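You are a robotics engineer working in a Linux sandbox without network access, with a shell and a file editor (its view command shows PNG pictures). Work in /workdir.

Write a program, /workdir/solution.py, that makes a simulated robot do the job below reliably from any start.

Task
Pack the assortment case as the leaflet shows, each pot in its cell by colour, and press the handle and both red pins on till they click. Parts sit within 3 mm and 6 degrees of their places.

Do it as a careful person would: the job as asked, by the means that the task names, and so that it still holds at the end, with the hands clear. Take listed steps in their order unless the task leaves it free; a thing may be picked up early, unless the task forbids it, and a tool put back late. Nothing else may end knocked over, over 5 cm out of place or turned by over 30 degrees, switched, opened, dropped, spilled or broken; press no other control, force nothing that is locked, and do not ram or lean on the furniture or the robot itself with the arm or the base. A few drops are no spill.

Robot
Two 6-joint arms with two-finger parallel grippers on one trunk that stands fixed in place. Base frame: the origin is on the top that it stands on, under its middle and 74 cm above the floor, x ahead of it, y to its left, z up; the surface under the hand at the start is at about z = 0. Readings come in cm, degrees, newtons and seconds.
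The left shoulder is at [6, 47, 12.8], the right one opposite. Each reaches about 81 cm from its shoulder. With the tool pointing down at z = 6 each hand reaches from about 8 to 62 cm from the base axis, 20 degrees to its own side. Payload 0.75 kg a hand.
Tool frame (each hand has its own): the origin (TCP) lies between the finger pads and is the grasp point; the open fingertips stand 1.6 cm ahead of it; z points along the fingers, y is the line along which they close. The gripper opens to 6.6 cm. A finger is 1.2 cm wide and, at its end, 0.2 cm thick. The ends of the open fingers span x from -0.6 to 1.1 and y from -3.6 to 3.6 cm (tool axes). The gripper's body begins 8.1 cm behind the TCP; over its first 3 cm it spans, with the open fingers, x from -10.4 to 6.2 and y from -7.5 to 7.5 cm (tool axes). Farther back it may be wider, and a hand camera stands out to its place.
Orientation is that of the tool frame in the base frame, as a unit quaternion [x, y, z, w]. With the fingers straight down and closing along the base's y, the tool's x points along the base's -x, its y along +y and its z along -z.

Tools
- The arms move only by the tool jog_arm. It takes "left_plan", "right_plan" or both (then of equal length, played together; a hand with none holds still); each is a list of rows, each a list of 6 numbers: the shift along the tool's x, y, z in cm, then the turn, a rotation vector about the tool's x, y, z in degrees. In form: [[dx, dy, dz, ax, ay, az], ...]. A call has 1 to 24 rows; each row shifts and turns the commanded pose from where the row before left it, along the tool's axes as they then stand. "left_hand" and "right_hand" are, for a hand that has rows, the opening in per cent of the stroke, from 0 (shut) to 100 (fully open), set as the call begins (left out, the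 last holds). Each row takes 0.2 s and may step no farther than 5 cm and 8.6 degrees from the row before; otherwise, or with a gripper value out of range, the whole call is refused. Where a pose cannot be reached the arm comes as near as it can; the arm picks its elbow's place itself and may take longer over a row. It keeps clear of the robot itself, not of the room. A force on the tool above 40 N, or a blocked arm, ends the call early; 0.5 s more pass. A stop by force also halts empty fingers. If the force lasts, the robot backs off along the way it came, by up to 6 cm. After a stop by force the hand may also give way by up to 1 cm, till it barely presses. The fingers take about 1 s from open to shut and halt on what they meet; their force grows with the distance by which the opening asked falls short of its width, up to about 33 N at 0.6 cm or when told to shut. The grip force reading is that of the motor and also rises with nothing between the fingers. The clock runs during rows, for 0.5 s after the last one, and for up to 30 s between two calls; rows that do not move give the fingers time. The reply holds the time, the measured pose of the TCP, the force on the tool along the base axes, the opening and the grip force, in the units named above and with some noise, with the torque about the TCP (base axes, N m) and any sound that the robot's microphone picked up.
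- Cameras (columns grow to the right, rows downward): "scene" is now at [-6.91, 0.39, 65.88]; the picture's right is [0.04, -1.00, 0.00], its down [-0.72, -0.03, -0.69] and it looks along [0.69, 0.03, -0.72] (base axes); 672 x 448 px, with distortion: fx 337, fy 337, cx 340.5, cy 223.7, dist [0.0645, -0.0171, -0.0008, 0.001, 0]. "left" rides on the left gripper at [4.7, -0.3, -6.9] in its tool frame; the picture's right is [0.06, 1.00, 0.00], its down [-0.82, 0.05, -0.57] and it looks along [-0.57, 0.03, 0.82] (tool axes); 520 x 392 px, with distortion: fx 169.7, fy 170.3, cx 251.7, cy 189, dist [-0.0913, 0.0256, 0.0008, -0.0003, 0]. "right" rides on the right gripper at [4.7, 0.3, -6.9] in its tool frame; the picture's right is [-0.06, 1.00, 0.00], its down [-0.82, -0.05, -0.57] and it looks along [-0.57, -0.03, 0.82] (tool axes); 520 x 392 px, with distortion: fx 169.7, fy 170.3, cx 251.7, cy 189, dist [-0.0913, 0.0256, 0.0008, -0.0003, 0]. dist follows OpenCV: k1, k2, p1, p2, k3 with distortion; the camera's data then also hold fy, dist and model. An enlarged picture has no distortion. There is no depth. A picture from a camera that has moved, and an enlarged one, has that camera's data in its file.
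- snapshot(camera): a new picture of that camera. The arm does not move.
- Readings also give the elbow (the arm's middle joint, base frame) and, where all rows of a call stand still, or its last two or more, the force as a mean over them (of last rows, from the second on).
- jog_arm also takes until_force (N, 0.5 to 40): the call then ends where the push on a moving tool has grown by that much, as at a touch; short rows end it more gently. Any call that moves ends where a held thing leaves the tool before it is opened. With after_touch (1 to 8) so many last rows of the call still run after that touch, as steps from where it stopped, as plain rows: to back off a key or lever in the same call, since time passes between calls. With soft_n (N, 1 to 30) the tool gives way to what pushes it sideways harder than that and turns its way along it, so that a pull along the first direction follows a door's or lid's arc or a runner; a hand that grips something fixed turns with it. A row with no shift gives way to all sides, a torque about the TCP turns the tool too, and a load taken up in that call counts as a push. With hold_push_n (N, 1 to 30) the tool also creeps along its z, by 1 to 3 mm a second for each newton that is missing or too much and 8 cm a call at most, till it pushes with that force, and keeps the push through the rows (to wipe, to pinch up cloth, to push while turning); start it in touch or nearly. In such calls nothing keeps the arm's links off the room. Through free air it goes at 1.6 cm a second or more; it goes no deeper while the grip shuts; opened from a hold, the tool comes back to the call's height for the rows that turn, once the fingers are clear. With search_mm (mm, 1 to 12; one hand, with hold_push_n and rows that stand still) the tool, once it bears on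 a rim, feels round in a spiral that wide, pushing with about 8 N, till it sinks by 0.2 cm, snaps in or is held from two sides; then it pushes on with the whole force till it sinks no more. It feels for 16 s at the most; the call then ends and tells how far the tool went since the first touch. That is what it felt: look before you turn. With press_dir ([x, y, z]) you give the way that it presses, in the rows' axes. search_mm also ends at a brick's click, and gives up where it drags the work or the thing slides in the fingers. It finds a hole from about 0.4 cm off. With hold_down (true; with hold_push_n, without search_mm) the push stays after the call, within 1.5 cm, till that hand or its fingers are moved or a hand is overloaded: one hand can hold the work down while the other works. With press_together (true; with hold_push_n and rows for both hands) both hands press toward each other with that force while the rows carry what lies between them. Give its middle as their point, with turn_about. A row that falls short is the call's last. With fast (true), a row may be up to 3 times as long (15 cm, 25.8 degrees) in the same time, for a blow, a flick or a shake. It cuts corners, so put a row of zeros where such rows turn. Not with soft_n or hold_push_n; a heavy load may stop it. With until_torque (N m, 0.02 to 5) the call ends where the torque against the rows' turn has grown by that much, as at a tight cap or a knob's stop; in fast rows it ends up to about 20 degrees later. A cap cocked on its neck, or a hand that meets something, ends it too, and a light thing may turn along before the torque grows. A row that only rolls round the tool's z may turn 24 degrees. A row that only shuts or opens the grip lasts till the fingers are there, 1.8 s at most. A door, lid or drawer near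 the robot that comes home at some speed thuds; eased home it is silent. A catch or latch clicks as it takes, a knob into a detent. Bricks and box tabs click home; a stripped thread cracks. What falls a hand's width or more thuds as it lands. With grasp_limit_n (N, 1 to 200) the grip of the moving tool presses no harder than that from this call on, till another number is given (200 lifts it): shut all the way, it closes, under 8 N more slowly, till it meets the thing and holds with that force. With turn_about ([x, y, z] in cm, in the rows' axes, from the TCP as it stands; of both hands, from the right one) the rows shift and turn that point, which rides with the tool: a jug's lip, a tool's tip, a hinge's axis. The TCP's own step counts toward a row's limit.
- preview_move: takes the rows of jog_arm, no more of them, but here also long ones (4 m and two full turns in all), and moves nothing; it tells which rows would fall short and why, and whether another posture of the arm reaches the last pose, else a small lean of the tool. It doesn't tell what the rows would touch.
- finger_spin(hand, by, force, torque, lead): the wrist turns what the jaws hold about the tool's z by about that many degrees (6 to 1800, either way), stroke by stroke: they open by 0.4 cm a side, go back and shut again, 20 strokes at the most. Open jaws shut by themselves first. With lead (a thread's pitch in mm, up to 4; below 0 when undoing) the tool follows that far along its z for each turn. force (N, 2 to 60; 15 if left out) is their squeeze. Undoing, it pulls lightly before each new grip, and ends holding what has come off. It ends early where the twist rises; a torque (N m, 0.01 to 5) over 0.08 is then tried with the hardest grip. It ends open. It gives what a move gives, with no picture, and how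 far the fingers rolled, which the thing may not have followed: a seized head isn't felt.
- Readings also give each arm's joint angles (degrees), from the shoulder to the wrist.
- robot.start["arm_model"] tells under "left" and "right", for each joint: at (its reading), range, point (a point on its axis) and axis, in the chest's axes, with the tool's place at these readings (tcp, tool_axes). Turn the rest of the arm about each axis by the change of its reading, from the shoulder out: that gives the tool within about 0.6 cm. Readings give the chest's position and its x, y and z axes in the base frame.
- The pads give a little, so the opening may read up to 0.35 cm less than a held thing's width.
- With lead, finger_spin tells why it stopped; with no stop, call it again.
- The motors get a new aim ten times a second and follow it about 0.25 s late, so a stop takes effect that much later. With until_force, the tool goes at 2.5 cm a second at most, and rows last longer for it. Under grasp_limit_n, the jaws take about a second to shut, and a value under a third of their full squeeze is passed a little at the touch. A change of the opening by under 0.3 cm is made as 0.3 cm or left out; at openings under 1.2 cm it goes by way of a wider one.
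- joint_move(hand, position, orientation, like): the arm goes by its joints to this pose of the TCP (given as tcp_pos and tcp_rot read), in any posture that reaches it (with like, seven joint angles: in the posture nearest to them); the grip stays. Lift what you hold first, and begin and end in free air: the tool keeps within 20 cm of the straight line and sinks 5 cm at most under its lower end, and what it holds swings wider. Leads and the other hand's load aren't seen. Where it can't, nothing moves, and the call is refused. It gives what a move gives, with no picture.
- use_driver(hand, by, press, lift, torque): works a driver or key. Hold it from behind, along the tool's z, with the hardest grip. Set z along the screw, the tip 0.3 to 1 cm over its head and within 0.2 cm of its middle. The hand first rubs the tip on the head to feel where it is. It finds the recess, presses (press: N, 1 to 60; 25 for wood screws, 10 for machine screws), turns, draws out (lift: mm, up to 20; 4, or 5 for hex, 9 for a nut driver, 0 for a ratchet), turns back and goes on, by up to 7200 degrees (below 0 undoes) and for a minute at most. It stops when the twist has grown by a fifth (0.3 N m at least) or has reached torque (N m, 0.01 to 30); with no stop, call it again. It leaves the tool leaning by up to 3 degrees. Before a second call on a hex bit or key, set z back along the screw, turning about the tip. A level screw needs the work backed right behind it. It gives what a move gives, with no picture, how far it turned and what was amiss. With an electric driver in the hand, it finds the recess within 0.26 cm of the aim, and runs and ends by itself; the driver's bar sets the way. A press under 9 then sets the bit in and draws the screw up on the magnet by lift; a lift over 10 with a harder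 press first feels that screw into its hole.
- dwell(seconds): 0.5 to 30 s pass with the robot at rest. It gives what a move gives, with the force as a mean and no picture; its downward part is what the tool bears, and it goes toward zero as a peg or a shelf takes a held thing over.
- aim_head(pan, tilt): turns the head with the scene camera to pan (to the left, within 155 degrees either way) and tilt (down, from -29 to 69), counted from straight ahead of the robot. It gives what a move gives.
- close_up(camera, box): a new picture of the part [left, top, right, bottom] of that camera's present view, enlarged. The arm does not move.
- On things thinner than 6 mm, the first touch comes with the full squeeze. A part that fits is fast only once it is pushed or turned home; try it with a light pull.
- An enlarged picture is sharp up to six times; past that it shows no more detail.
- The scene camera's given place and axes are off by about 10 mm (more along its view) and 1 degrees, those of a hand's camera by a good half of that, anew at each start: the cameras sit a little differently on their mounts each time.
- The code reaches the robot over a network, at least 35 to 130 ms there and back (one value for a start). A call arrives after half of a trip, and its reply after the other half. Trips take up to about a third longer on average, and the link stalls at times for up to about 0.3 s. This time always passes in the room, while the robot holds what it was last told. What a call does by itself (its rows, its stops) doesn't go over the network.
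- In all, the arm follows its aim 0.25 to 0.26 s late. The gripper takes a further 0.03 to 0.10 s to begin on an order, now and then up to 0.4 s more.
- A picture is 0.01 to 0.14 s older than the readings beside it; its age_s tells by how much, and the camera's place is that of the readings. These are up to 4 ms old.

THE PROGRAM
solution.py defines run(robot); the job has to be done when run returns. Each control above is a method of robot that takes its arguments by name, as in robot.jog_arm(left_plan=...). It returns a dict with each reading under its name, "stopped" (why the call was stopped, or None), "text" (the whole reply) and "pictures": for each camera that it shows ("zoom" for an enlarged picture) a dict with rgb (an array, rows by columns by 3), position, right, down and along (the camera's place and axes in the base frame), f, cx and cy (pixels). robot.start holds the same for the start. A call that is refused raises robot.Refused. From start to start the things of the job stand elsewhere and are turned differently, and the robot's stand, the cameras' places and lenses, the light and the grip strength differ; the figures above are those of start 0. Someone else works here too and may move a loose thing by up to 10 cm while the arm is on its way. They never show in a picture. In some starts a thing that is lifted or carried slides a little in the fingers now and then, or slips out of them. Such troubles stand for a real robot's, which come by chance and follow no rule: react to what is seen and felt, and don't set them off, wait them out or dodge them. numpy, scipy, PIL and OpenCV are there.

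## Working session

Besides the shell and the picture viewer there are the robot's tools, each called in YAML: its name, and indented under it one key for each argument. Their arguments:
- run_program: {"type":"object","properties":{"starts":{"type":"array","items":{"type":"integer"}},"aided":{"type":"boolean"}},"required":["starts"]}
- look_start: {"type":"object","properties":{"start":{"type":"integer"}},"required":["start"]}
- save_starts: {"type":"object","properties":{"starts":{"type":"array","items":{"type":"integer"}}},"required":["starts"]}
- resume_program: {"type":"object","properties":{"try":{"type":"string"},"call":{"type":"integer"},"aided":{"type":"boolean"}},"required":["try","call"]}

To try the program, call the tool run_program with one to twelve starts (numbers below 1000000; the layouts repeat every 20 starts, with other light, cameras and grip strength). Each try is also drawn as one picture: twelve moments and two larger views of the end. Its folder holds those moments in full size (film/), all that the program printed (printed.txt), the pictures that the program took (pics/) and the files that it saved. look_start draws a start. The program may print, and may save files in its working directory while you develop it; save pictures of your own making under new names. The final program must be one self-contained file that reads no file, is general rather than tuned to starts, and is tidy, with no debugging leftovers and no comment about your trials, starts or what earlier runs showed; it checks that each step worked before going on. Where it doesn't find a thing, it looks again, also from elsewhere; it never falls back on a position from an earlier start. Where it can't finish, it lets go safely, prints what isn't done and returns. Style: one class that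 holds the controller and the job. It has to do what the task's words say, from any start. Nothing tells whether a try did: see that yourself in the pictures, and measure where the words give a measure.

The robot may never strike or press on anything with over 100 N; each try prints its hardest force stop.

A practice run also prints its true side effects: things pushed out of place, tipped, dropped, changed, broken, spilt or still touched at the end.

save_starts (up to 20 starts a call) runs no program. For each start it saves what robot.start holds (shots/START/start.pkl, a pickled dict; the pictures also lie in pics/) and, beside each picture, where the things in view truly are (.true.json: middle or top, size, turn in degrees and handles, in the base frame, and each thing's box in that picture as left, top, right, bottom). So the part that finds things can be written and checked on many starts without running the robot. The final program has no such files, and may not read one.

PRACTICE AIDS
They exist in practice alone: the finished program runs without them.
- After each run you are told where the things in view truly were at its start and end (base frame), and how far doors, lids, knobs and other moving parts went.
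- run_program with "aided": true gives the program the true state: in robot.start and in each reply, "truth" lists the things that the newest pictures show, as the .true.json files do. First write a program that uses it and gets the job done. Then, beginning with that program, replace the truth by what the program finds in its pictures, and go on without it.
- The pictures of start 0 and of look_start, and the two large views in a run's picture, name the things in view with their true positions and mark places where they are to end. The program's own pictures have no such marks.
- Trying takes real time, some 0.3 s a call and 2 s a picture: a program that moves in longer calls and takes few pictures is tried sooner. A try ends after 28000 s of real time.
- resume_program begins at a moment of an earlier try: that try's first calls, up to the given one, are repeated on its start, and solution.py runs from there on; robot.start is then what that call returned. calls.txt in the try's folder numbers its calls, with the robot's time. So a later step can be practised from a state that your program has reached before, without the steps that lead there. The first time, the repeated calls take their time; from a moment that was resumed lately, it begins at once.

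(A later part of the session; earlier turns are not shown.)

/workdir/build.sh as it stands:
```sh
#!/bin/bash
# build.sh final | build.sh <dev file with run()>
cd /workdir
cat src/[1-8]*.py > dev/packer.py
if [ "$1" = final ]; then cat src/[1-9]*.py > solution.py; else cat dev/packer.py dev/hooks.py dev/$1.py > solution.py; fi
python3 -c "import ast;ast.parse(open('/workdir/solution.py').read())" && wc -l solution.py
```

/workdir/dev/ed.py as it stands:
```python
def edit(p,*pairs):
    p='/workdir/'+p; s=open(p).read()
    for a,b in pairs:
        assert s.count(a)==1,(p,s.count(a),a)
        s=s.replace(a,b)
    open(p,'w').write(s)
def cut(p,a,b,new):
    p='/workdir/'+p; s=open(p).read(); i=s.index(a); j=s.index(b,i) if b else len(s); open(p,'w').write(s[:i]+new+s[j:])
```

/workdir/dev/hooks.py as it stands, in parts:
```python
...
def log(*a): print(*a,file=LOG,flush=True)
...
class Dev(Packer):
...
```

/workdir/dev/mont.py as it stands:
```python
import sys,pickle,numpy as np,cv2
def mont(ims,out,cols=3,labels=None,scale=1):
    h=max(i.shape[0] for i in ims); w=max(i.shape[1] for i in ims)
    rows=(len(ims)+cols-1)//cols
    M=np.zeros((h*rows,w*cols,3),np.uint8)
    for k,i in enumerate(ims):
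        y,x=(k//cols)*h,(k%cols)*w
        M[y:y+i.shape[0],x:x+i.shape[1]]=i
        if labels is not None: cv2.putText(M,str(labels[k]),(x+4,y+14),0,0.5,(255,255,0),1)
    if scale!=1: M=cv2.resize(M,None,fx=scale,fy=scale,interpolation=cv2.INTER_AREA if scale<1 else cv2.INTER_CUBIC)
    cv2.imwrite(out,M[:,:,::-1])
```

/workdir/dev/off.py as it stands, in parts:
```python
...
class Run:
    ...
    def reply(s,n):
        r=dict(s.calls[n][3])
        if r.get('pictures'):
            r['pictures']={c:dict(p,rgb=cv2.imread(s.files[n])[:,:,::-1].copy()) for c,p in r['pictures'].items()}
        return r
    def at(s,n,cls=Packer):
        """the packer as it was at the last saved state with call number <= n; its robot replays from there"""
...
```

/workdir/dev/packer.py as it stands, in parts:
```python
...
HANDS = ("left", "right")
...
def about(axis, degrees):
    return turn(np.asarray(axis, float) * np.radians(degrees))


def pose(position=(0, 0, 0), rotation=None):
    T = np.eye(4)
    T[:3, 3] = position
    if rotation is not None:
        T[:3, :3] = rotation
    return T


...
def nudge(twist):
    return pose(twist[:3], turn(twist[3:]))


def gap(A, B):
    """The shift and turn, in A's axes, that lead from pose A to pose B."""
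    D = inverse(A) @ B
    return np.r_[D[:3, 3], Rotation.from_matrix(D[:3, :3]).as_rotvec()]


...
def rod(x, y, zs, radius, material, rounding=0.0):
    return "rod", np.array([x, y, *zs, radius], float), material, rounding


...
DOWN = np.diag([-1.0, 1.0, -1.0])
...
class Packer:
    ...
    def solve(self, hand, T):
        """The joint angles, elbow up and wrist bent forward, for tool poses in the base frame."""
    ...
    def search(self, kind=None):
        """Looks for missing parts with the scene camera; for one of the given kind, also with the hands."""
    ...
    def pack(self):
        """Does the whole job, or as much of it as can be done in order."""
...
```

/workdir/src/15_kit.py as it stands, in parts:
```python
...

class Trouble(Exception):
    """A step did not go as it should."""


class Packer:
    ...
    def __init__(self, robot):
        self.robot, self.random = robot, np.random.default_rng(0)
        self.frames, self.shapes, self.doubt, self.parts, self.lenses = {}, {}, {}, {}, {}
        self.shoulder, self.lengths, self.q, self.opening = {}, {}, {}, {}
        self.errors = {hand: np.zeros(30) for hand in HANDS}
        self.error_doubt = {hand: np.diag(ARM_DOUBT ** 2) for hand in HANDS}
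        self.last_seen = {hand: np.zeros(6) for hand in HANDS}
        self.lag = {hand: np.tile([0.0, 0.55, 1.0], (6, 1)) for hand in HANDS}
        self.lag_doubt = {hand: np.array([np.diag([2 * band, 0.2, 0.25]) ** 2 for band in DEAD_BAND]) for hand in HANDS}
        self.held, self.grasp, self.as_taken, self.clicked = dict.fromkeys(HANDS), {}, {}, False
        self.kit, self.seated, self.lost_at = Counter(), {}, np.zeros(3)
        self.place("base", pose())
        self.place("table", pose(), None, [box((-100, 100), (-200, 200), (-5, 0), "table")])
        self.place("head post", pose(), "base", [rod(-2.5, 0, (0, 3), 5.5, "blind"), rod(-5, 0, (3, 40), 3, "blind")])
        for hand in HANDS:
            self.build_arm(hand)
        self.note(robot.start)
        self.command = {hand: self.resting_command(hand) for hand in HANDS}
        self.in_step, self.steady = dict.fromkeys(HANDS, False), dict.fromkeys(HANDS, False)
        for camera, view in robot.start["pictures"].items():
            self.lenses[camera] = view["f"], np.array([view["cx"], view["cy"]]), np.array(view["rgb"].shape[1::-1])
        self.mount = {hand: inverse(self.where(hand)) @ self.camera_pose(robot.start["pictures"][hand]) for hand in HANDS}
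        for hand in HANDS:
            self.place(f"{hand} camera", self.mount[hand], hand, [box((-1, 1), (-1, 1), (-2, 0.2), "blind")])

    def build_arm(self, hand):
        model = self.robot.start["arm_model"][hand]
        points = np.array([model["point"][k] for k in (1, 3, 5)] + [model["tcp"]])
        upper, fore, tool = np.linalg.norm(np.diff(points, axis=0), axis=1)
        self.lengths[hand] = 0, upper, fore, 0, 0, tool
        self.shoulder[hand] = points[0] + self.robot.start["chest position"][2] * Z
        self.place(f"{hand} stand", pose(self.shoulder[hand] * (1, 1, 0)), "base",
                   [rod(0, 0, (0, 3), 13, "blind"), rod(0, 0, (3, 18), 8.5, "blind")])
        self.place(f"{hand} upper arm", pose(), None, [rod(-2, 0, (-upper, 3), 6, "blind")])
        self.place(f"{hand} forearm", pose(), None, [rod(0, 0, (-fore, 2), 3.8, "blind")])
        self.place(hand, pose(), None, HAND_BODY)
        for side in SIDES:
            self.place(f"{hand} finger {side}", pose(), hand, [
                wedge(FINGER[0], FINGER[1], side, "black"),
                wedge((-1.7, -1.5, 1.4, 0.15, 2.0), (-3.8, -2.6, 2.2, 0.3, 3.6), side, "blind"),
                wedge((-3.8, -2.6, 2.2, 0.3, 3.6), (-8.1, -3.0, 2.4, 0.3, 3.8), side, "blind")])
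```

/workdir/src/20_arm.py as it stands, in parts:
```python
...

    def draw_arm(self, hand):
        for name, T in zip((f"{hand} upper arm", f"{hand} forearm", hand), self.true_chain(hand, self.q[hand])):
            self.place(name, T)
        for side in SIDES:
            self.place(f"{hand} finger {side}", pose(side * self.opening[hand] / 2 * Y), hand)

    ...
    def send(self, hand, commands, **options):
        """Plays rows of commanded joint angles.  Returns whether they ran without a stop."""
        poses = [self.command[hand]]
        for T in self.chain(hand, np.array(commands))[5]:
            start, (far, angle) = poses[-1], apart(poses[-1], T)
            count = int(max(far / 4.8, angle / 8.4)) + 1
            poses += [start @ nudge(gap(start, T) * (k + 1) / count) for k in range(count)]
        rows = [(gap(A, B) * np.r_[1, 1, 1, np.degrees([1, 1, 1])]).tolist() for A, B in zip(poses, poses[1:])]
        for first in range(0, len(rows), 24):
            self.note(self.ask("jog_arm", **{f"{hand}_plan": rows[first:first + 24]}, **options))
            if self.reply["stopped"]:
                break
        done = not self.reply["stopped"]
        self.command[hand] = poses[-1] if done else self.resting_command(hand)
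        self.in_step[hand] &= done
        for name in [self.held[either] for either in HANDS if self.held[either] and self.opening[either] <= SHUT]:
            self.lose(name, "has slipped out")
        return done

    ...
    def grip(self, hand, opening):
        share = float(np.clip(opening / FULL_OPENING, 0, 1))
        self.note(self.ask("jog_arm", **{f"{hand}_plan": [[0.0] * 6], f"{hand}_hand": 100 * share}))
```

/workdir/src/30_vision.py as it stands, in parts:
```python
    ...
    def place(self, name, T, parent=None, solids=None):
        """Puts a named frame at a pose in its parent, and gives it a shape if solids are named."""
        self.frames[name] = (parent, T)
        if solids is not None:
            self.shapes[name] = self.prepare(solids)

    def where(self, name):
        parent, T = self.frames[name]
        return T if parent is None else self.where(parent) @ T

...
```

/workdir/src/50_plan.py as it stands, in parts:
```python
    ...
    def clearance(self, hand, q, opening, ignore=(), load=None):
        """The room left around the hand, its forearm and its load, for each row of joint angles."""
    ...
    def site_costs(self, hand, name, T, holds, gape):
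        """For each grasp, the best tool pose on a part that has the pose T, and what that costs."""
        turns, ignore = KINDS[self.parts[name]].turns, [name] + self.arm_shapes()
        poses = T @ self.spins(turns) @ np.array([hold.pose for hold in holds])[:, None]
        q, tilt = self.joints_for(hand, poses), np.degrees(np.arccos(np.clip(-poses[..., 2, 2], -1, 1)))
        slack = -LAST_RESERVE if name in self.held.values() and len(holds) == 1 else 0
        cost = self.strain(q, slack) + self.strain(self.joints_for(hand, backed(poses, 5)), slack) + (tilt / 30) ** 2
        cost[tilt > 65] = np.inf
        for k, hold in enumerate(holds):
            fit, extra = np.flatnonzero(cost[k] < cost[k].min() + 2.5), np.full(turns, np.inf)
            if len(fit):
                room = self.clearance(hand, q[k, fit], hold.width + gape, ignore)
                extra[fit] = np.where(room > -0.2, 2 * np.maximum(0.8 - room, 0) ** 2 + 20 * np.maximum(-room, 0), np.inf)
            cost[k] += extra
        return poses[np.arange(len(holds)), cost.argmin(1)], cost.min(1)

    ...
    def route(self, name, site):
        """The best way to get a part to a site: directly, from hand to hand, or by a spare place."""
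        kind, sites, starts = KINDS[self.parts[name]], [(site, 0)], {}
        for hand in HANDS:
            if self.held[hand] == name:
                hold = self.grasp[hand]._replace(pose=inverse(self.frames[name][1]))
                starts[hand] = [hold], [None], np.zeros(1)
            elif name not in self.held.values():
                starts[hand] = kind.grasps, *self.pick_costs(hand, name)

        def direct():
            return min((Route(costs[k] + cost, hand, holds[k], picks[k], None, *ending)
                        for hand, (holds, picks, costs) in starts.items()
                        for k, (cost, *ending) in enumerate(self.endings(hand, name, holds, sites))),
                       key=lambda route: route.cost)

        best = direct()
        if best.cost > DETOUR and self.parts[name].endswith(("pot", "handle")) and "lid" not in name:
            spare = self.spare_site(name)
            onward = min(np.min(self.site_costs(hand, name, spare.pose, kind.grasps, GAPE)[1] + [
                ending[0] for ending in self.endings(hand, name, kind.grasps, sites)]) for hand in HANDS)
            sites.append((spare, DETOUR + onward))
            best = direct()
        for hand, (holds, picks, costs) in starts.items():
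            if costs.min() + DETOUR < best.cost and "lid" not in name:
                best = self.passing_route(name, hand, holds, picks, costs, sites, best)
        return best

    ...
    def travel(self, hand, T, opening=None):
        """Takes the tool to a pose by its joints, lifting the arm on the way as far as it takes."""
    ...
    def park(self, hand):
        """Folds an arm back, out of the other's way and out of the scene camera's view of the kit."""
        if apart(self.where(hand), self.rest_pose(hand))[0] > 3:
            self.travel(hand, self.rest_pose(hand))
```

```bash
cd /workdir && cat > /tmp/p3.py <<'E'
import re,glob,numpy as np
rows=[]
for f in sorted(glob.glob('/workdir/runs/01[45]_*/log.txt')):
    L=open(f).read().split('\n')
    for i,l in enumerate(L):
        if re.match(r'   misfit \w+ pot',l) and 'grip' in L[i-4] and 'settle' in L[i-5]:
            a=float(l.split('[')[1].split()[0]); to=np.array(L[i-5].split('to [')[1].split(']')[0].split(),float)
            g=np.array(L[i-3].split('err [')[1].split(']')[0].split(),float)
            rows.append((a,np.hypot(*to[:2]),to[2],np.hypot(*g[:2]),'right' in L[i-4],int(L[i-5].split()[2])))
R=np.array(rows); print(len(R),'misfit pct',np.percentile(R[:,0],[50,75,90,97,100]))
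for k,n in ((1,'settle across'),(2,'settle z'),(3,'retreat err'),(4,'right'),(5,'n')):
    o=np.argsort(R[:,k]); print(n,[ (R[x,k].mean().round(2),R[x,0].mean().round(3)) for x in np.array_split(o,5)])
E
python3 /tmp/p3.py | sed 's/np.float64//g'; grep -h "blue pot 1" runs/015_start111/log.txt | tail -4 | cut -c1-200; python3 - <<'E'
import pickle
D=pickle.load(open('/workdir/runs/015_start111/dev.pkl','rb'))
last=None
for c in D['calls']:
    for t in c[3].get('truth') or []:
        if t['name']=='blue-lidded pot' and t['centre'][0]>33 and t['centre'][1]>9:
            x=(t['centre'],t['tilt'],t['foot_top_z'])
            if x!=last: print(c[0],x); last=x
E
```

```text
172 misfit pct [0.08 0.11 0.15 0.18 0.2 ]
settle across [((0.03), (0.07)), ((0.05), (0.07)), ((0.06), (0.082)), ((0.07), (0.101)), ((0.1), (0.114))]
settle z [((-0.18), (0.071)), ((-0.08), (0.089)), ((-0.02), (0.081)), ((0.04), (0.087)), ((0.17), (0.108))]
retreat err [((0.03), (0.084)), ((0.05), (0.084)), ((0.08), (0.099)), ((0.1), (0.09)), ((0.16), (0.079))]
right [((0.0), (0.078)), ((0.89), (0.084)), ((1.0), (0.085)), ((1.0), (0.091)), ((1.0), (0.098))]
n [((0.0), (0.067)), ((0.17), (0.087)), ((1.0), (0.077)), ((1.74), (0.098)), ((3.76), (0.107))]
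      blue pot 1 [69. 74. 47.]  est-true [-0.04 -0.   -0.01] true [2.5 7.4 3.8] yaw -120.0/59.8 tilt 0/0.2
   misfit blue pot 1 [0.07 0.   0.34]
      blue pot 1 [110. 123. 106.]  est-true [-0.03  0.01 -0.01] true [2.5 7.4 3.8] yaw -120.0/59.9 tilt 0/0.3
   misfit blue pot 1 [ 0.05 -0.01  0.21]
221 ([33.9, 10.2, 9.7], 1, [7.2, 12.3])
225 ([33.8, 10.1, 4.7], 1, [2.1, 7.2])
229 ([33.7, 10.4, 4.8], 0, [2.2, 7.3])
230 ([33.8, 10.3, 3.8], 1, [1.3, 6.4])
232 ([33.8, 10.2, 3.8], 2, [1.3, 6.4])
233 ([33.7, 10.4, 3.9], 1, [1.4, 6.5])
234 ([33.7, 10.4, 3.8], 0, [1.3, 6.3])
637 ([33.6, 10.4, 3.9], 0, [1.4, 6.4])
```

```bash
cd /workdir && grep -m2 "new handle" runs/013_start9/log.txt runs/015_start109/log.txt; cat > dev/s1.py <<'E'
def trial(p):
    out=[]
    for h in HANDS: p.park(h)
    h='left'; S=p.shoulder[h]*(1,1,0)
    for ang in (-20,-45,-70,-95):
        d=about(Z,ang)@X
        p.travel(h,pose(S+30*d+12*Z,about(Z,ang)@DOWN))
        for z,yaw,tilt in itertools.product((1.5,5),range(-150,151,30),(0,-20)):
            R=about(Z,ang)@about(Y,tilt)@about(Z,yaw)@DOWN
            poses=[p.command[h],pose(S+30*d+z*Z,R)]+[pose(S+r*d+z*Z,R) for r in np.arange(26,10,-0.75)]
            rows=[(gap(A,B)*np.r_[1,1,1,np.degrees([1,1,1])]).tolist() for A,B in zip(poses,poses[1:])]
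            t=p.robot.r.preview_move(left_plan=rows)['text']; out.append((ang,z,yaw,tilt,poses[1:],t))
    pickle.dump(out,open('prev.pkl','wb')); print(out[3][-1][:900])
E
./build.sh s1
```

```text
runs/013_start9/log.txt:     new handle 1 est-true [ 0.04 -0.01 -0.01] true [-4.9 28.3  1.7] yaw 164.0/164.1 tilt 90/90.4
runs/015_start109/log.txt:     new handle 1 est-true [ 0.07  0.02 -0.02] true [-4.9 28.3  1.7] yaw 164.0/163.8 tilt 90/90.1
2080 solution.py
```

run_program:
  starts: [9]
  aided: true

```text
start 9: the program ran to its end; ended at 47 s after 186 calls; force stops 0; side effects: none; picture: runs/016_start9/film.png
truly, at the start (base frame, cm): long divider middle [42.0, 33.5, 2.3], turned -90.0 degrees; short divider middle [32.0, 36.5, 2.3], turned 0.0 degrees; short divider middle [32.0, 32.5, 2.3], turned 0.0 degrees; short divider middle [32.0, 28.5, 2.3], turned 0.0 degrees; blue-lidded pot middle [34.0, -16.5, 3.6], turned -90.0 degrees; yellow-lidded pot middle [27.6, -10.3, 3.6], turned -90.0 degrees; green-lidded pot middle [40.4, -16.5, 3.6], turned -90.0 degrees; red-lidded pot middle [30.0, -32.3, 2.0], turned 134.0 degrees; red-lidded pot middle [43.1, -27.5, 3.4], turned -88.0 degrees; blue-lidded pot middle [37.3, -31.5, 1.6], turned 175.0 degrees; yellow-lidded pot middle [27.6, -16.5, 3.6], turned -90.0 degrees; green-lidded pot middle [34.0, -10.3, 3.6], turned -90.0 degrees; clear case lid middle [39.0, 8.0, 3.2], turned -90.0 degrees; black case handle middle [21.3, 36.3, 1.7], turned 164.0 degrees; red locking pin middle [21.5, -13.7, 4.4], turned -90.0 degrees; red locking pin middle [21.5, -19.3, 4.4], turned -90.0 degrees
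truly, at the end (base frame, cm): long divider middle [42.0, 33.5, 2.3], turned -90.0 degrees; short divider middle [32.0, 36.5, 2.3], turned 0.0 degrees; short divider middle [32.0, 32.5, 2.3], turned 0.0 degrees; short divider middle [32.0, 28.5, 2.3], turned 0.0 degrees; blue-lidded pot middle [34.0, -16.5, 3.6], turned -90.0 degrees; yellow-lidded pot middle [27.6, -10.3, 3.6], turned -90.0 degrees; green-lidded pot middle [40.4, -16.5, 3.6], turned -90.0 degrees; red-lidded pot middle [30.0, -32.3, 2.0], turned 134.0 degrees; red-lidded pot middle [43.1, -27.5, 3.4], turned -88.0 degrees; blue-lidded pot middle [37.3, -31.5, 1.6], turned 175.0 degrees; yellow-lidded pot middle [27.6, -16.5, 3.6], turned -90.0 degrees; green-lidded pot middle [34.0, -10.3, 3.6], turned -90.0 degrees; clear case lid middle [39.0, 8.0, 3.2], turned -90.0 degrees; black case handle middle [21.3, 36.3, 1.7], turned 164.0 degrees; red locking pin middle [21.5, -13.7, 4.4], turned -90.0 degrees; red locking pin middle [21.5, -19.3, 4.4], turned -90.0 degrees
left hand would fall short: row 9, 10, 11, 12, 13, 14, 15, 16, 17, 18, 19, 20, 21, 22, 23 (row 9: the arm would meet the robot's body; short by 0.7 cm and 0.0 degrees; no clear posture reaches the last pose from here)
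```

```bash
cd /workdir && cat > /tmp/p4.py <<'E'
import sys,re; sys.path.insert(0,'/workdir/dev')
from off import *
out=pickle.load(open('/workdir/runs/016_start9/prev.pkl','rb'))
p=Run('016_start9').at(9999)
for n in list(p.shapes):
    if n!='left stand': p.shapes.pop(n)
S=p.shoulder['left']
tab={}
for ang,z,yaw,tilt,poses,t in out:
    m=re.search(r'\(row (\d+): ([^;]*); short by ([\d.]+)',t)
    if not m: tab.setdefault((ang,z,tilt),[]).append('   ok      '); continue
    k=int(m.group(1))-1; T=poses[k]
    q=p.solve('left',T); r=np.linalg.norm((T[:3,3]-S)[:2])
    c=p.clearance('left',q[None],6.6)[0]
    tab.setdefault((ang,z,tilt),[]).append('%4.1f%s%5.1f '%(r,'b' if 'body' in m.group(2) else 'j',c))
    if yaw==0: tab[ang,z,tilt][-1]+='(%.0f)'%np.degrees(q[2])
for k,v in tab.items(): print('%-16s'%(k,),''.join(v))
print(set(re.search(r'\(row (\d+): ([^;]*);',o[-1]).group(2) for o in out if 'short' in o[-1]))
E
python3 -W ignore /tmp/p4.py
```

```text
(-20, 1.5, 0)    14.8b -4.0 17.0b -0.5 17.0b -0.6 17.8b -0.7 16.2b -1.1 13.3b -2.0 (150)14.8b -2.4 17.0b -1.5 17.0b -0.6 17.8b -0.1 15.5b -3.3 
(-20, 1.5, -20)  23.8b  1.1 20.8b  0.1 21.5b  1.0 21.5b -0.2 18.5b -2.0 19.2b -1.1 (152)19.2b -1.3 20.0b -1.7 21.5b  1.0 21.5b  0.8 23.0b  0.3 
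(-20, 5, 0)      14.0b -4.6 16.2b -0.7 16.2b -0.5 17.0b -1.5 14.8b -2.4 12.5b -2.7 (147)14.0b -3.1 16.2b -2.2 16.2b -0.5 17.0b  0.0 14.8b -4.0 
(-20, 5, -20)    17.8b -4.6 18.5b -1.8 18.5b -1.6 19.2b -2.5 17.8b -2.7 14.0b -4.5 (155)16.2b -3.9 18.5b -3.2 18.5b -1.6 19.2b -1.0 17.8b -4.6 
(-45, 1.5, 0)    15.5b -3.3 17.8b -0.1 17.0b -0.6 17.8b -0.7 14.7b -2.4 13.2b -1.9 (150)16.2b -1.1 17.8b -0.7 17.0b -0.6 17.0b -0.5 14.7b -4.0 
(-45, 1.5, -20)  23.0b  0.3 21.5b  0.8 21.5b  1.0 20.8b -1.0 19.2b -1.3 20.0b -0.3 (151)18.5b -2.0 20.8b -1.0 21.5b  1.0 20.8b  0.1 23.7b  1.1 
(-45, 5, 0)      14.7b -4.0 17.0b  0.0 16.2b -0.5 16.2b -2.2 14.0b -3.1 12.5b -2.7 (147)14.7b -2.4 17.0b -1.5 17.0b  0.2 17.0b  0.0 14.0b -4.6 
(-45, 5, -20)    17.8b -4.6 19.2b -1.0 18.5b -1.6 19.2b -2.5 16.2b -3.9 14.0b -4.5 (155)17.8b -2.7 19.2b -2.5 18.5b -1.6 18.5b -1.8 17.8b -4.6 
(-70, 1.5, 0)    15.5b -3.3 16.2b -0.9 17.0b -0.6 17.0b -1.5 14.7b -2.4 14.7b -0.5 (147)15.5b -1.7 16.2b -2.2 17.0b -0.6 17.0b -0.5 14.7b -4.0 
(-70, 1.5, -20)  23.0b  0.3 20.8b  0.1 20.8b  0.4 20.0b -1.7 18.5b -2.0 18.5b -1.8 (154)17.8b -2.7 20.8b -1.0 20.8b  0.4 20.0b -0.3 23.8b  1.1 
(-70, 5, 0)      14.7b -4.0 15.5b -1.4 15.5b -1.3 15.5b -3.0 14.0b -3.1 11.8b -3.5 (148)14.7b -2.4 15.5b -3.0 15.5b -1.3 15.5b -1.4 14.0b -4.6 
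(-70, 5, -20)    17.8b -4.6 17.8b -2.5 17.8b -2.4 17.0b -4.7 16.2b -3.9 14.0b -4.5 (155)17.0b -3.3 17.8b -3.9 17.8b -2.4 17.0b -3.2 17.8b -4.6 
(-95, 1.5, 0)    14.7b -4.0 17.0b -0.5 17.8b -0.1 17.8b -0.7 15.5b -1.7 16.2b  1.0 (145)15.5b -1.7 17.0b -1.5 17.8b -0.1 17.8b -0.1 15.5b -3.3 
(-95, 1.5, -20)  23.8b  1.1 20.0b -0.3 20.8b  0.4 20.8b -1.0 18.5b -2.0 19.2b -1.1 (152)18.5b -2.0 20.0b -1.7 20.8b  0.4 20.8b  0.1 22.2b -0.4 
(-95, 5, 0)      13.2b -5.3 16.2b -0.7 16.2b -0.5 17.0b -1.5 14.7b -2.4 11.8b -3.5 (148)13.2b -3.7 16.2b -2.2 16.2b -0.5 16.2b -0.7 14.7b -4.0 
(-95, 5, -20)    17.8b -4.6 18.5b -1.8 18.5b -1.6 18.5b -3.2 17.0b -3.3 14.0b -4.5 (155)15.5b -4.5 18.5b -3.2 18.5b -1.6 18.5b -1.8 17.8b -4.6 
{"the arm would meet the robot's body"}
```

```bash
cd /workdir && python3 - <<'E'
import pickle,glob,sys,collections,re
sys.path.insert(0,'dev')
C=collections.Counter()
for f in sorted(glob.glob('runs/01[345]_*/dev.pkl')):
    D=pickle.load(open(f,'rb'))
    for c in D['calls']:
        for l in c[3].get('text','').split('\n'):
            if 'reach' in l or 'short' in l and 'divider' not in l: print(f[5:17],c[0],c[1],l[:170])
            C[re.sub(r'[-\d.]+','N',l)[:90]]+=1
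for k,v in C.most_common()[15:50]: print(v,k)
E
```

```text
015_start109 542 jog_arm left hand out of reach, approached as far as the arm can: row 4 (row 4: the arm would meet the robot's body; short by 0.4 cm and 0.0 degrees)
015_start109 543 jog_arm left hand out of reach, approached as far as the arm can: row 1 (row 1: the arm would meet the robot's body; short by 0.4 cm and 1.0 degrees)
015_start109 544 jog_arm left hand out of reach, approached as far as the arm can: row 1 (row 1: the arm would meet the robot's body; short by 0.4 cm and 1.0 degrees)
015_start109 545 jog_arm left hand out of reach, approached as far as the arm can: row 1 (row 1: the arm would meet the robot's body; short by 0.3 cm and 1.0 degrees)
015_start109 546 jog_arm left hand out of reach, approached as far as the arm can: row 1 (row 1: the arm would meet the robot's body; short by 0.3 cm and 1.0 degrees)
015_start109 547 jog_arm left hand out of reach, approached as far as the arm can: row 1 (row 1: the arm would meet the robot's body; short by 0.4 cm and 1.0 degrees)
015_start109 567 jog_arm left hand out of reach, approached as far as the arm can: row 1 (row 1: the arm would meet the robot's body; short by 0.3 cm and 1.0 degrees)
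015_start109 568 jog_arm left hand out of reach, approached as far as the arm can: row 1 (row 1: the arm would meet the robot's body; short by 0.4 cm and 1.0 degrees)
015_start109 569 jog_arm left hand out of reach, approached as far as the arm can: row 1 (row 1: the arm would meet the robot's body; short by 0.4 cm and 1.0 degrees)
015_start109 570 jog_arm left hand out of reach, approached as far as the arm can: row 1 (row 1: the arm would meet the robot's body; short by 0.4 cm and 1.0 degrees)
015_start109 571 jog_arm left hand out of reach, approached as far as the arm can: row 1 (row 1: the arm would meet the robot's body; short by 0.4 cm and 1.0 degrees)
015_start109 572 jog_arm left hand out of reach, approached as far as the arm can: row 1 (row 1: the arm would meet the robot's body; short by 0.4 cm and 1.0 degrees)
015_start109 573 jog_arm left hand out of reach, approached as far as the arm can: row 1 (row 1: the arm would meet the robot's body; short by 1.7 cm and 2.0 degrees)
015_start109 592 jog_arm left hand out of reach, approached as far as the arm can: row 4 (row 4: the arm would meet the robot's body; short by 0.5 cm and 0.0 degrees)
015_start109 593 jog_arm left hand out of reach, approached as far as the arm can: row 1 (row 1: the arm would meet the robot's body; short by 0.4 cm and 1.0 degrees)
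015_start109 594 jog_arm left hand out of reach, approached as far as the arm can: row 1 (row 1: the arm would meet the robot's body; short by 0.4 cm and 1.0 degrees)
015_start109 595 jog_arm left hand out of reach, approached as far as the arm can: row 1 (row 1: the arm would meet the robot's body; short by 0.4 cm and 1.0 degrees)
015_start109 596 jog_arm left hand out of reach, approached as far as the arm can: row 1 (row 1: the arm would meet the robot's body; short by 0.3 cm and 1.0 degrees)
015_start109 597 jog_arm left hand out of reach, approached as far as the arm can: row 1 (row 1: the arm would meet the robot's body; short by 0.3 cm and 1.0 degrees)
9004 right_joint angles: [N, N, N, N, N, N, N]
9004 right_elbow: [N, N, N]
9004 chest position: [N, N, N]
9004 chest axes: [[N, N, N], [N, N, N], [N, N, N]]
9004 head pan, tilt: [N, N]
4793 right joints allow a turn about the tool's z of: [N, N]
4756 N times; it has an f, cx and cy of its own
4132 left joints allow a turn about the tool's z of: [N, N]
2914 taken
2175 left_mean force: [N, N, N]
2175 right_mean force: [N, N, N]
63 heard: snap
19 left hand out of reach, approached as far as the arm can: row N (row N: the arm would meet
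6 stopped in row N (right hand): the held thing left the tool; the commanded pose is now the
1 stops so far: N, the hardest at N N
1 stopped in row N (left hand): the force on the tool passed its limit at N N (the readings 
1 stopped in row N (left hand): the held thing left the tool; the commanded pose is now the 
```

```bash
cd /workdir && cat > /tmp/e.py <<'E'
import sys; sys.path.insert(0,'/workdir/dev')
from ed import *
edit('src/20_arm.py',
('''        self.place(f"{hand} stand", pose(self.shoulder[hand] * (1, 1, 0)), "base",
                   [rod(0, 0, (0, 3), 13, "blind"), rod(0, 0, (3, 18), 8.5, "blind")])
''','''        self.place(f"{hand} stand", pose(), "base", [rod(0, 0, (0, 3), 13, "blind"), rod(0, 0, (3, 18), 9.3, "blind")])
'''),
('''    def draw_arm(self, hand):
''','''    def draw_arm(self, hand):
        self.place(f"{hand} stand", nudge(self.errors[hand][:6]) @ pose(self.shoulder[hand] * (1, 1, 0)), "base")
'''),
('''Returns whether they ran without a stop."""''','''Returns whether they all ran in full."""'''),
('''            if self.reply["stopped"]:
                break
        done = not self.reply["stopped"]
''','''            done = not self.reply["stopped"] and "out of reach" not in self.reply["text"]
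            if not done:
                break
'''),
('''        self.kit, self.seated, self.lost_at = Counter(), {}, np.zeros(3)
''','''        self.kit, self.seated, self.lost_at, self.setbacks = Counter(), {}, np.zeros(3), {hand: [] for hand in HANDS}
'''))
edit('src/50_plan.py',
('''        """For each grasp, the best tool pose on a part that has the pose T, and what that costs."""''',
'''        """For each grasp, the best tool pose on a part at pose T and its cost; more where the hand has failed."""'''),
('''        cost[tilt > 65] = np.inf
''','''        cost[tilt > 65] = np.inf
        for failed in self.setbacks[hand]:
            cost += 2 * np.exp(-(((poses - failed) / (0.3, 0.3, 0.3, 3)) ** 2).sum((-2, -1)))
'''))
edit('src/70_job.py',
('''        for hand in HANDS:
            if self.where(hand)[2, 3] < 13:
''','''        for hand in HANDS:
            self.setbacks[hand].append(self.where(hand))
            self.in_step[hand] = False
            if self.where(hand)[2, 3] < 13:
'''))
E
python3 /tmp/e.py && ./build.sh e3; for x in "106 283" "114 245" "114 266" "114 316" "116 252" "119 307"; do set -- $x; echo "### $x"; grep -B7 -A12 -m1 "^$2 !!!!" runs/015_start$1/log.txt | grep -v "recon\|look\|settle" | cut -c1-170; done
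```

```text
### 106 283
278 grip right 0 -> 3.16 30.6
279 glide right err [-0.02  0.02  0.09] 0.19 F [0.2, 0.2, -5.1] w 3.16
      green pot 1 [62. 62. 28.]  est-true [ 0.07 -0.04 -0.  ] true [  7.7 -18.2   7.2] yaw -90.0/90.1 tilt 0/0.7
ROUTE green pot 1 0.25 right [0.1  0.1  4.25] [ 0.11  0.13 -0.99] final cpu 0.0
   283 jog_arm stopped stopped in row 9 (right hand): the held thing left the tool; the commanded pose is now the measured one ['stopped in row 9 (right hand): the held t
283 !!!! TROUBLE the green pot 1 has slipped out
286 glide right err [ 0.03 -0.04 -0.09] 0.27 F [-0.6, -0.3, -3.3] w 0.0
290 travel right [ -8.5 -53.5  20. ] err [-0.02 -0.05  0.2 ] q [-10. -26. 116.  -4.  88. -12.]
===== the green pot in cell 3 call 290 t 417.1
294 gather: missing [] cpu 1.2
     new green pot 1 est-true [-1.45  0.14  1.77] true [ 10.3 -11.3   2.5] yaw -95.0/85.5 tilt 88/88.2
295 grip right 6.6 -> 6.59 0.1
297 travel right [  7.14 -16.23  11.75] err [ 0.18  0.05 -0.03] q [ 43.  29.  78.   8.  62. -23.]
300 two views: green pot est-true [-0.07 -0.08  0.11] true [ 10.3 -11.3   2.5] yaw -95.0/85.3 tilt 88/89.4 cpu 3.2
ROUTE green pot 1 5.56 right [0.3 0.  2.5] [-1.  0.  0.] meet cpu 1.7
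   meet at [-13.8   -2.11  15.75] giver z [ 0.31  0.47 -0.83] taker z [-0.39 -0.6  -0.7 ] [0.   0.   4.35] [-0.17  0.   -0.98]
301 travel right [ 10.17 -11.37   8.75] err [-0.04 -0.07  0.25] q [ 46.  40.  65.   5.  63. -44.]
### 114 245
240 glide right err [0.14 0.04 0.11] 0.28 F [-0.3, 0.6, 2.8] w 4.86
      yellow pot 1 [83. 84. 37.]  est-true [-0.01 -0.02  0.01] true [  1.4 -18.3   3.6] yaw -90.0/90.0 tilt 0/0.2
243 glide right err [-0.04 -0.02  0.02] 0.27 F [0.3, 0.8, 2.3] w 4.86
244 grip right 0 -> 3.15 32.6
   245 jog_arm stopped stopped in row 8 (right hand): the held thing left the tool; the commanded pose is now the measured one ['stopped in row 8 (right hand): the held t
245 !!!! TROUBLE the yellow pot 1 has slipped out
248 glide right err [-0.04 -0.07 -0.3 ] 0.40 F [0.5, 0.3, -2.9] w 0.0
252 travel right [ -0.77 -53.2   20.  ] err [-0.03 -0.04 -0.05] q [ -9. -19. 112.  -1.  88. -16.]
===== the yellow pot in cell 2 call 252 t 384.1
255 gather: missing [] cpu 0.5
ROUTE yellow pot 1 0.64 right [0.   0.   4.35] [ 0.    0.17 -0.98] final cpu 0.4
256 grip right 4.9 -> 4.92 0.0
258 travel right [  1.38 -18.13  11.28] err [-0.09 -0.05 -0.07] q [ 56.  15.  98.  -0.  59. -10.]
      yellow pot 1 [73. 75. 38.]  est-true [ 0.02 -0.06  0.01] true [  1.3 -18.2   3.6] yaw -86.0/90.0 tilt 0/0.2
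261 glide right err [-0.01  0.04  0.01] 0.13 F [0.7, -0.2, 1.8] w 4.92
      yellow pot 1 [85. 85. 38.]  est-true [ 0.02 -0.07  0.02] true [  1.3 -18.2   3.6] yaw -86.0/90.0 tilt 0/0.1
### 114 266
261 glide right err [-0.01  0.04  0.01] 0.13 F [0.7, -0.2, 1.8] w 4.92
      yellow pot 1 [85. 85. 38.]  est-true [ 0.02 -0.07  0.02] true [  1.3 -18.2   3.6] yaw -86.0/90.0 tilt 0/0.1
264 glide right err [0.01 0.01 0.01] 0.31 F [-0.9, 1.4, 2.3] w 4.92
265 grip right 0 -> 3.15 32.9
   266 jog_arm stopped stopped in row 8 (right hand): the held thing left the tool; the commanded pose is now the measured one ['stopped in row 8 (right hand): the held t
266 !!!! TROUBLE the yellow pot 1 has slipped out
269 glide right err [-0.02 -0.04 -0.23] 0.41 F [-0.2, 1.1, -2.6] w 0.0
273 travel right [ -0.77 -53.2   20.  ] err [ 0.06 -0.09 -0.06] q [ -9. -18. 112.  -1.  88. -16.]
===== the yellow pot in cell 2 call 273 t 416.2
276 gather: missing [] cpu 0.6
ROUTE yellow pot 1 0.63 right [0.   0.   4.35] [ 0.    0.17 -0.98] final cpu 0.4
277 grip right 4.9 -> 4.92 0.0
279 travel right [  1.39 -18.16  11.28] err [ 0.01  0.07 -0.  ] q [ 56.  15.  97.  -0.  59. -10.]
      yellow pot 1 [74. 75. 39.]  est-true [0.03 0.01 0.01] true [  1.3 -18.3   3.6] yaw -90.0/90.0 tilt 0/0.1
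282 glide right err [-0.03 -0.01  0.09] 0.24 F [-1.6, 0.1, 2.6] w 4.92
      yellow pot 1 [85. 85. 38.]  est-true [ 0.03 -0.    0.02] true [  1.3 -18.3   3.6] yaw -90.0/90.0 tilt 0/0.2
### 114 316
311 glide right err [0.02 0.06 0.14] 0.10 F [0.5, -0.6, 2.1] w 4.95
      green pot 1 [83. 87. 37.]  est-true [ 0.  0. -0.] true [  7.8 -18.3   3.6] yaw -90.0/90.0 tilt 0/0.2
314 glide right err [-0.    0.04  0.02] 0.11 F [-0.2, 1.5, 2.4] w 4.95
315 grip right 0 -> 3.18 33.2
   316 jog_arm stopped stopped in row 8 (right hand): the held thing left the tool; the commanded pose is now the measured one ['stopped in row 8 (right hand): the held t
316 !!!! TROUBLE the green pot 1 has slipped out
319 glide right err [-0.05 -0.08 -0.25] 0.66 F [-0.1, 0.4, -2.5] w 0.0
323 travel right [ -0.77 -53.2   20.  ] err [ 0.03 -0.06  0.02] q [ -9. -18. 112.  -1.  88. -16.]
===== the green pot in cell 3 call 323 t 479.9
326 gather: missing [] cpu 0.6
ROUTE green pot 1 0.29 right [0.   0.   4.35] [ 0.  0. -1.] final cpu 0.5
327 grip right 4.9 -> 4.86 0.1
329 travel right [  7.95 -18.14  11.25] err [-0.12 -0.01  0.07] q [49. 28. 79. -1. 75. -1.]
      green pot 1 [69. 75. 39.]  est-true [-0.04 -0.02 -0.  ] true [  7.8 -18.3   3.6] yaw -90.0/90.0 tilt 0/0.2
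332 glide right err [-0.03  0.02  0.01] 0.04 F [0.9, 1.4, 3.2] w 4.86
      green pot 1 [82. 87. 37.]  est-true [-0.04 -0.02 -0.  ] true [  7.8 -18.3   3.6] yaw -90.0/90.0 tilt 0/0.1
### 116 252
247 glide right err [0.09 0.04 0.07] 0.36 F [0.9, 1.3, 3.4] w 4.86
      yellow pot 1 [79. 80. 34.]  est-true [-0.02 -0.    0.02] true [  1.4 -18.3   3.6] yaw -90.0/90.0 tilt 0/0.1
250 glide right err [ 0.12  0.04 -0.04] 0.35 F [1.2, -0.3, 2.6] w 4.86
251 grip right 0 -> 3.15 32.5
   252 jog_arm stopped stopped in row 8 (right hand): the held thing left the tool; the commanded pose is now the measured one ['stopped in row 8 (right hand): the held t
252 !!!! TROUBLE the yellow pot 1 has slipped out
255 glide right err [-0.2  -0.   -0.16] 0.81 F [-0.4, -0.5, -3.8] w 0.0
259 travel right [-12.76 -55.24  20.  ] err [ 0.02 -0.02  0.22] q [-23. -32. 119.  -1.  94. -21.]
===== the yellow pot in cell 2 call 259 t 390.4
262 gather: missing [] cpu 0.5
ROUTE yellow pot 1 1.15 right [0.   0.   4.35] [ 0.    0.34 -0.94] final cpu 0.4
263 grip right 4.9 -> 4.94 0.0
265 travel right [  1.42 -18.33  11.29] err [-0.11 -0.1  -0.04] q [ 49.  15.  99.   4.  48. -15.]
      yellow pot 1 [70. 73. 36.]  est-true [ 0.02 -0.03  0.  ] true [  1.4 -18.3   3.6] yaw -83.0/90.0 tilt 0/0.2
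268 glide right err [-0.06 -0.1   0.02] 0.37 F [0.5, 2.5, 2.7] w 4.94
      yellow pot 1 [79. 80. 34.]  est-true [ 0.02 -0.05  0.02] true [  1.4 -18.3   3.6] yaw -83.0/90.0 tilt 0/0.1
### 119 307
302 glide right err [0.1  0.05 0.11] 0.25 F [0.9, 0.4, 2.9] w 4.86
      green pot 1 [88. 88. 35.]  est-true [-0.01 -0.01 -0.  ] true [  7.8 -18.3   3.6] yaw -90.0/90.0 tilt 0/0.6
305 glide right err [-0.15 -0.1  -0.16] 0.41 F [-1.9, -3.2, 0.0] w 4.86
306 grip right 0 -> 3.16 32.6
   307 jog_arm stopped stopped in row 8 (right hand): the held thing left the tool; the commanded pose is now the measured one ['stopped in row 8 (right hand): the held t
307 !!!! TROUBLE the green pot 1 has slipped out
310 glide right err [ 0.02 -0.03 -0.16] 0.35 F [0.0, -0.6, -2.7] w 0.0
314 travel right [ -9. -54.  20.] err [ 0.02 -0.09  0.09] q [-15. -24. 116.   1.  91. -15.]
===== the green pot in cell 3 call 314 t 466.7
318 gather: missing [] cpu 1.4
     new green pot 1 est-true [ 0.19 -0.08 -0.13] true [  9.2 -13.6   2.5] yaw 59.0/-121.3 tilt 88/86.6
319 grip right 6.6 -> 6.6 0.1
321 travel right [  7.68 -18.75   9.85] err [-0.07  0.03 -0.12] q [ 37.  28.  82.  15.  63. -29.]
324 two views: green pot est-true [ 0.09 -0.02  0.11] true [  9.2 -13.6   2.5] yaw 59.0/-120.1 tilt 88/88.9 cpu 3.6
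ROUTE green pot 1 5.14 right [0.3 0.  2.5] [-1.  0.  0.] meet cpu 1.9
   meet at [-6.92 -9.64 13.68] giver z [-0.72  0.45 -0.53] taker z [ 0.57 -0.36 -0.74] [0.   0.   4.35] [ 0.17 -0.   -0.98]
325 travel right [  9.38 -13.7    8.74] err [ 0.06 -0.12  0.02] q [ 43.  35.  74.   7.  59. -20.]Traceback (most recent call last):
  File "/tmp/e.py", line 3, in <module>
    edit('src/20_arm.py',
    ~~~~^^^^^^^^^^^^^^^^^
    ('''        self.place(f"{hand} stand", pose(self.shoulder[hand] * (1, 1, 0)), "base",
    ^^^^^^^^^^^^^^^^^^^^^^^^^^^^^^^^^^^^^^^^^^^^^^^^^^^^^^^^^^^^^^^^^^^^^^^^^^^^^^^^^^^^^^
    ...<16 lines>...
    ''','''        self.kit, self.seated, self.lost_at, self.setbacks = Counter(), {}, np.zeros(3), {hand: [] for hand in HANDS}
    ^^^^^^^^^^^^^^^^^^^^^^^^^^^^^^^^^^^^^^^^^^^^^^^^^^^^^^^^^^^^^^^^^^^^^^^^^^^^^^^^^^^^^^^^^^^^^^^^^^^^^^^^^^^^^^^^^^^^^^^^^^^^
    '''))
    ^^^^^
  File "/workdir/dev/ed.py", line 4, in edit
    assert s.count(a)==1,(p,s.count(a),a)
           ^^^^^^^^^^^^^
AssertionError: ('/workdir/src/20_arm.py', 0, '        self.place(f"{hand} stand", pose(self.shoulder[hand] * (1, 1, 0)), "base",\n                   [rod(0, 0, (0, 3), 13, "blind"), rod(0, 0, (3, 18), 8.5, "blind")])\n')
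```

```bash
cd /workdir && python3 - <<'E'
s=open('src/15_kit.py').read(); i=s.index('class Trouble')
open('src/15_kit.py','w').write(s[:i].rstrip('\n')+'\n')
t=open('src/20_arm.py').read(); print(repr(t[:80]))
open('src/20_arm.py','w').write('\n\n'+s[i:]+t)
E
python3 /tmp/e.py && cat > dev/d1.py <<'E'
_send=Dev.send; _hold=Dev.hold
RNG=np.random.default_rng(0)
def hold(s,hand,name,aim):
    _hold(s,hand,name,aim); s.since=0
def send(s,hand,commands,**o):
    name=s.held[hand]
    if name and len(commands)>6:
        s.since=getattr(s,'since',0)+1
        k=s.parts[name]
        if DROPS.get(k) and s.since>=DROPS[k][0] and not s.where(hand)[2,3]<0:
            when=DROPS[k].pop(0); n=max(1,int(len(commands)*(RNG.uniform(.6,.9) if when==1 else RNG.uniform(.3,.95))))
            _send(s,hand,commands[:n],**o); log(s.robot.n,'#### DROP',name,'at',s.where(hand)[:3,3])
            s.grip(hand,s.opening[hand]+1.2); s.grip(hand,0); s.grip(hand,0)
            return _send(s,hand,commands[n-1:n],**o)
    return _send(s,hand,commands,**o)
_fit=Dev.fit_handle
def fit_handle(s,*a):
    _fit(s,*a); s.since=1
Dev.send=send; Dev.hold=hold; Dev.fit_handle=fit_handle
def trial(p):
    global RNG,DROPS
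    seed=int(abs(p.robot.start['pictures']['scene']['position'][0])*1e4+p.robot.start['pictures']['scene']['f']*100); RNG=np.random.default_rng(seed)
    w=lambda: int(RNG.choice([1,2]))
    f=p.steps
    if seed%2:
        DROPS={'long divider':[w()],'short divider':[w(),w()]}; p.steps=lambda c: f(c)[:4]
    else:
        DROPS={'handle':[w()],'lid with handle':[2],'pin':[w(),w()]}; p.steps=lambda c: f(c)[12:]
    print(DROPS); log(DROPS); p.pack()
MOST=14
E
./build.sh d1
```

```text
'    # ------------------------------------------------------------------ kinemat'
2101 solution.py
```

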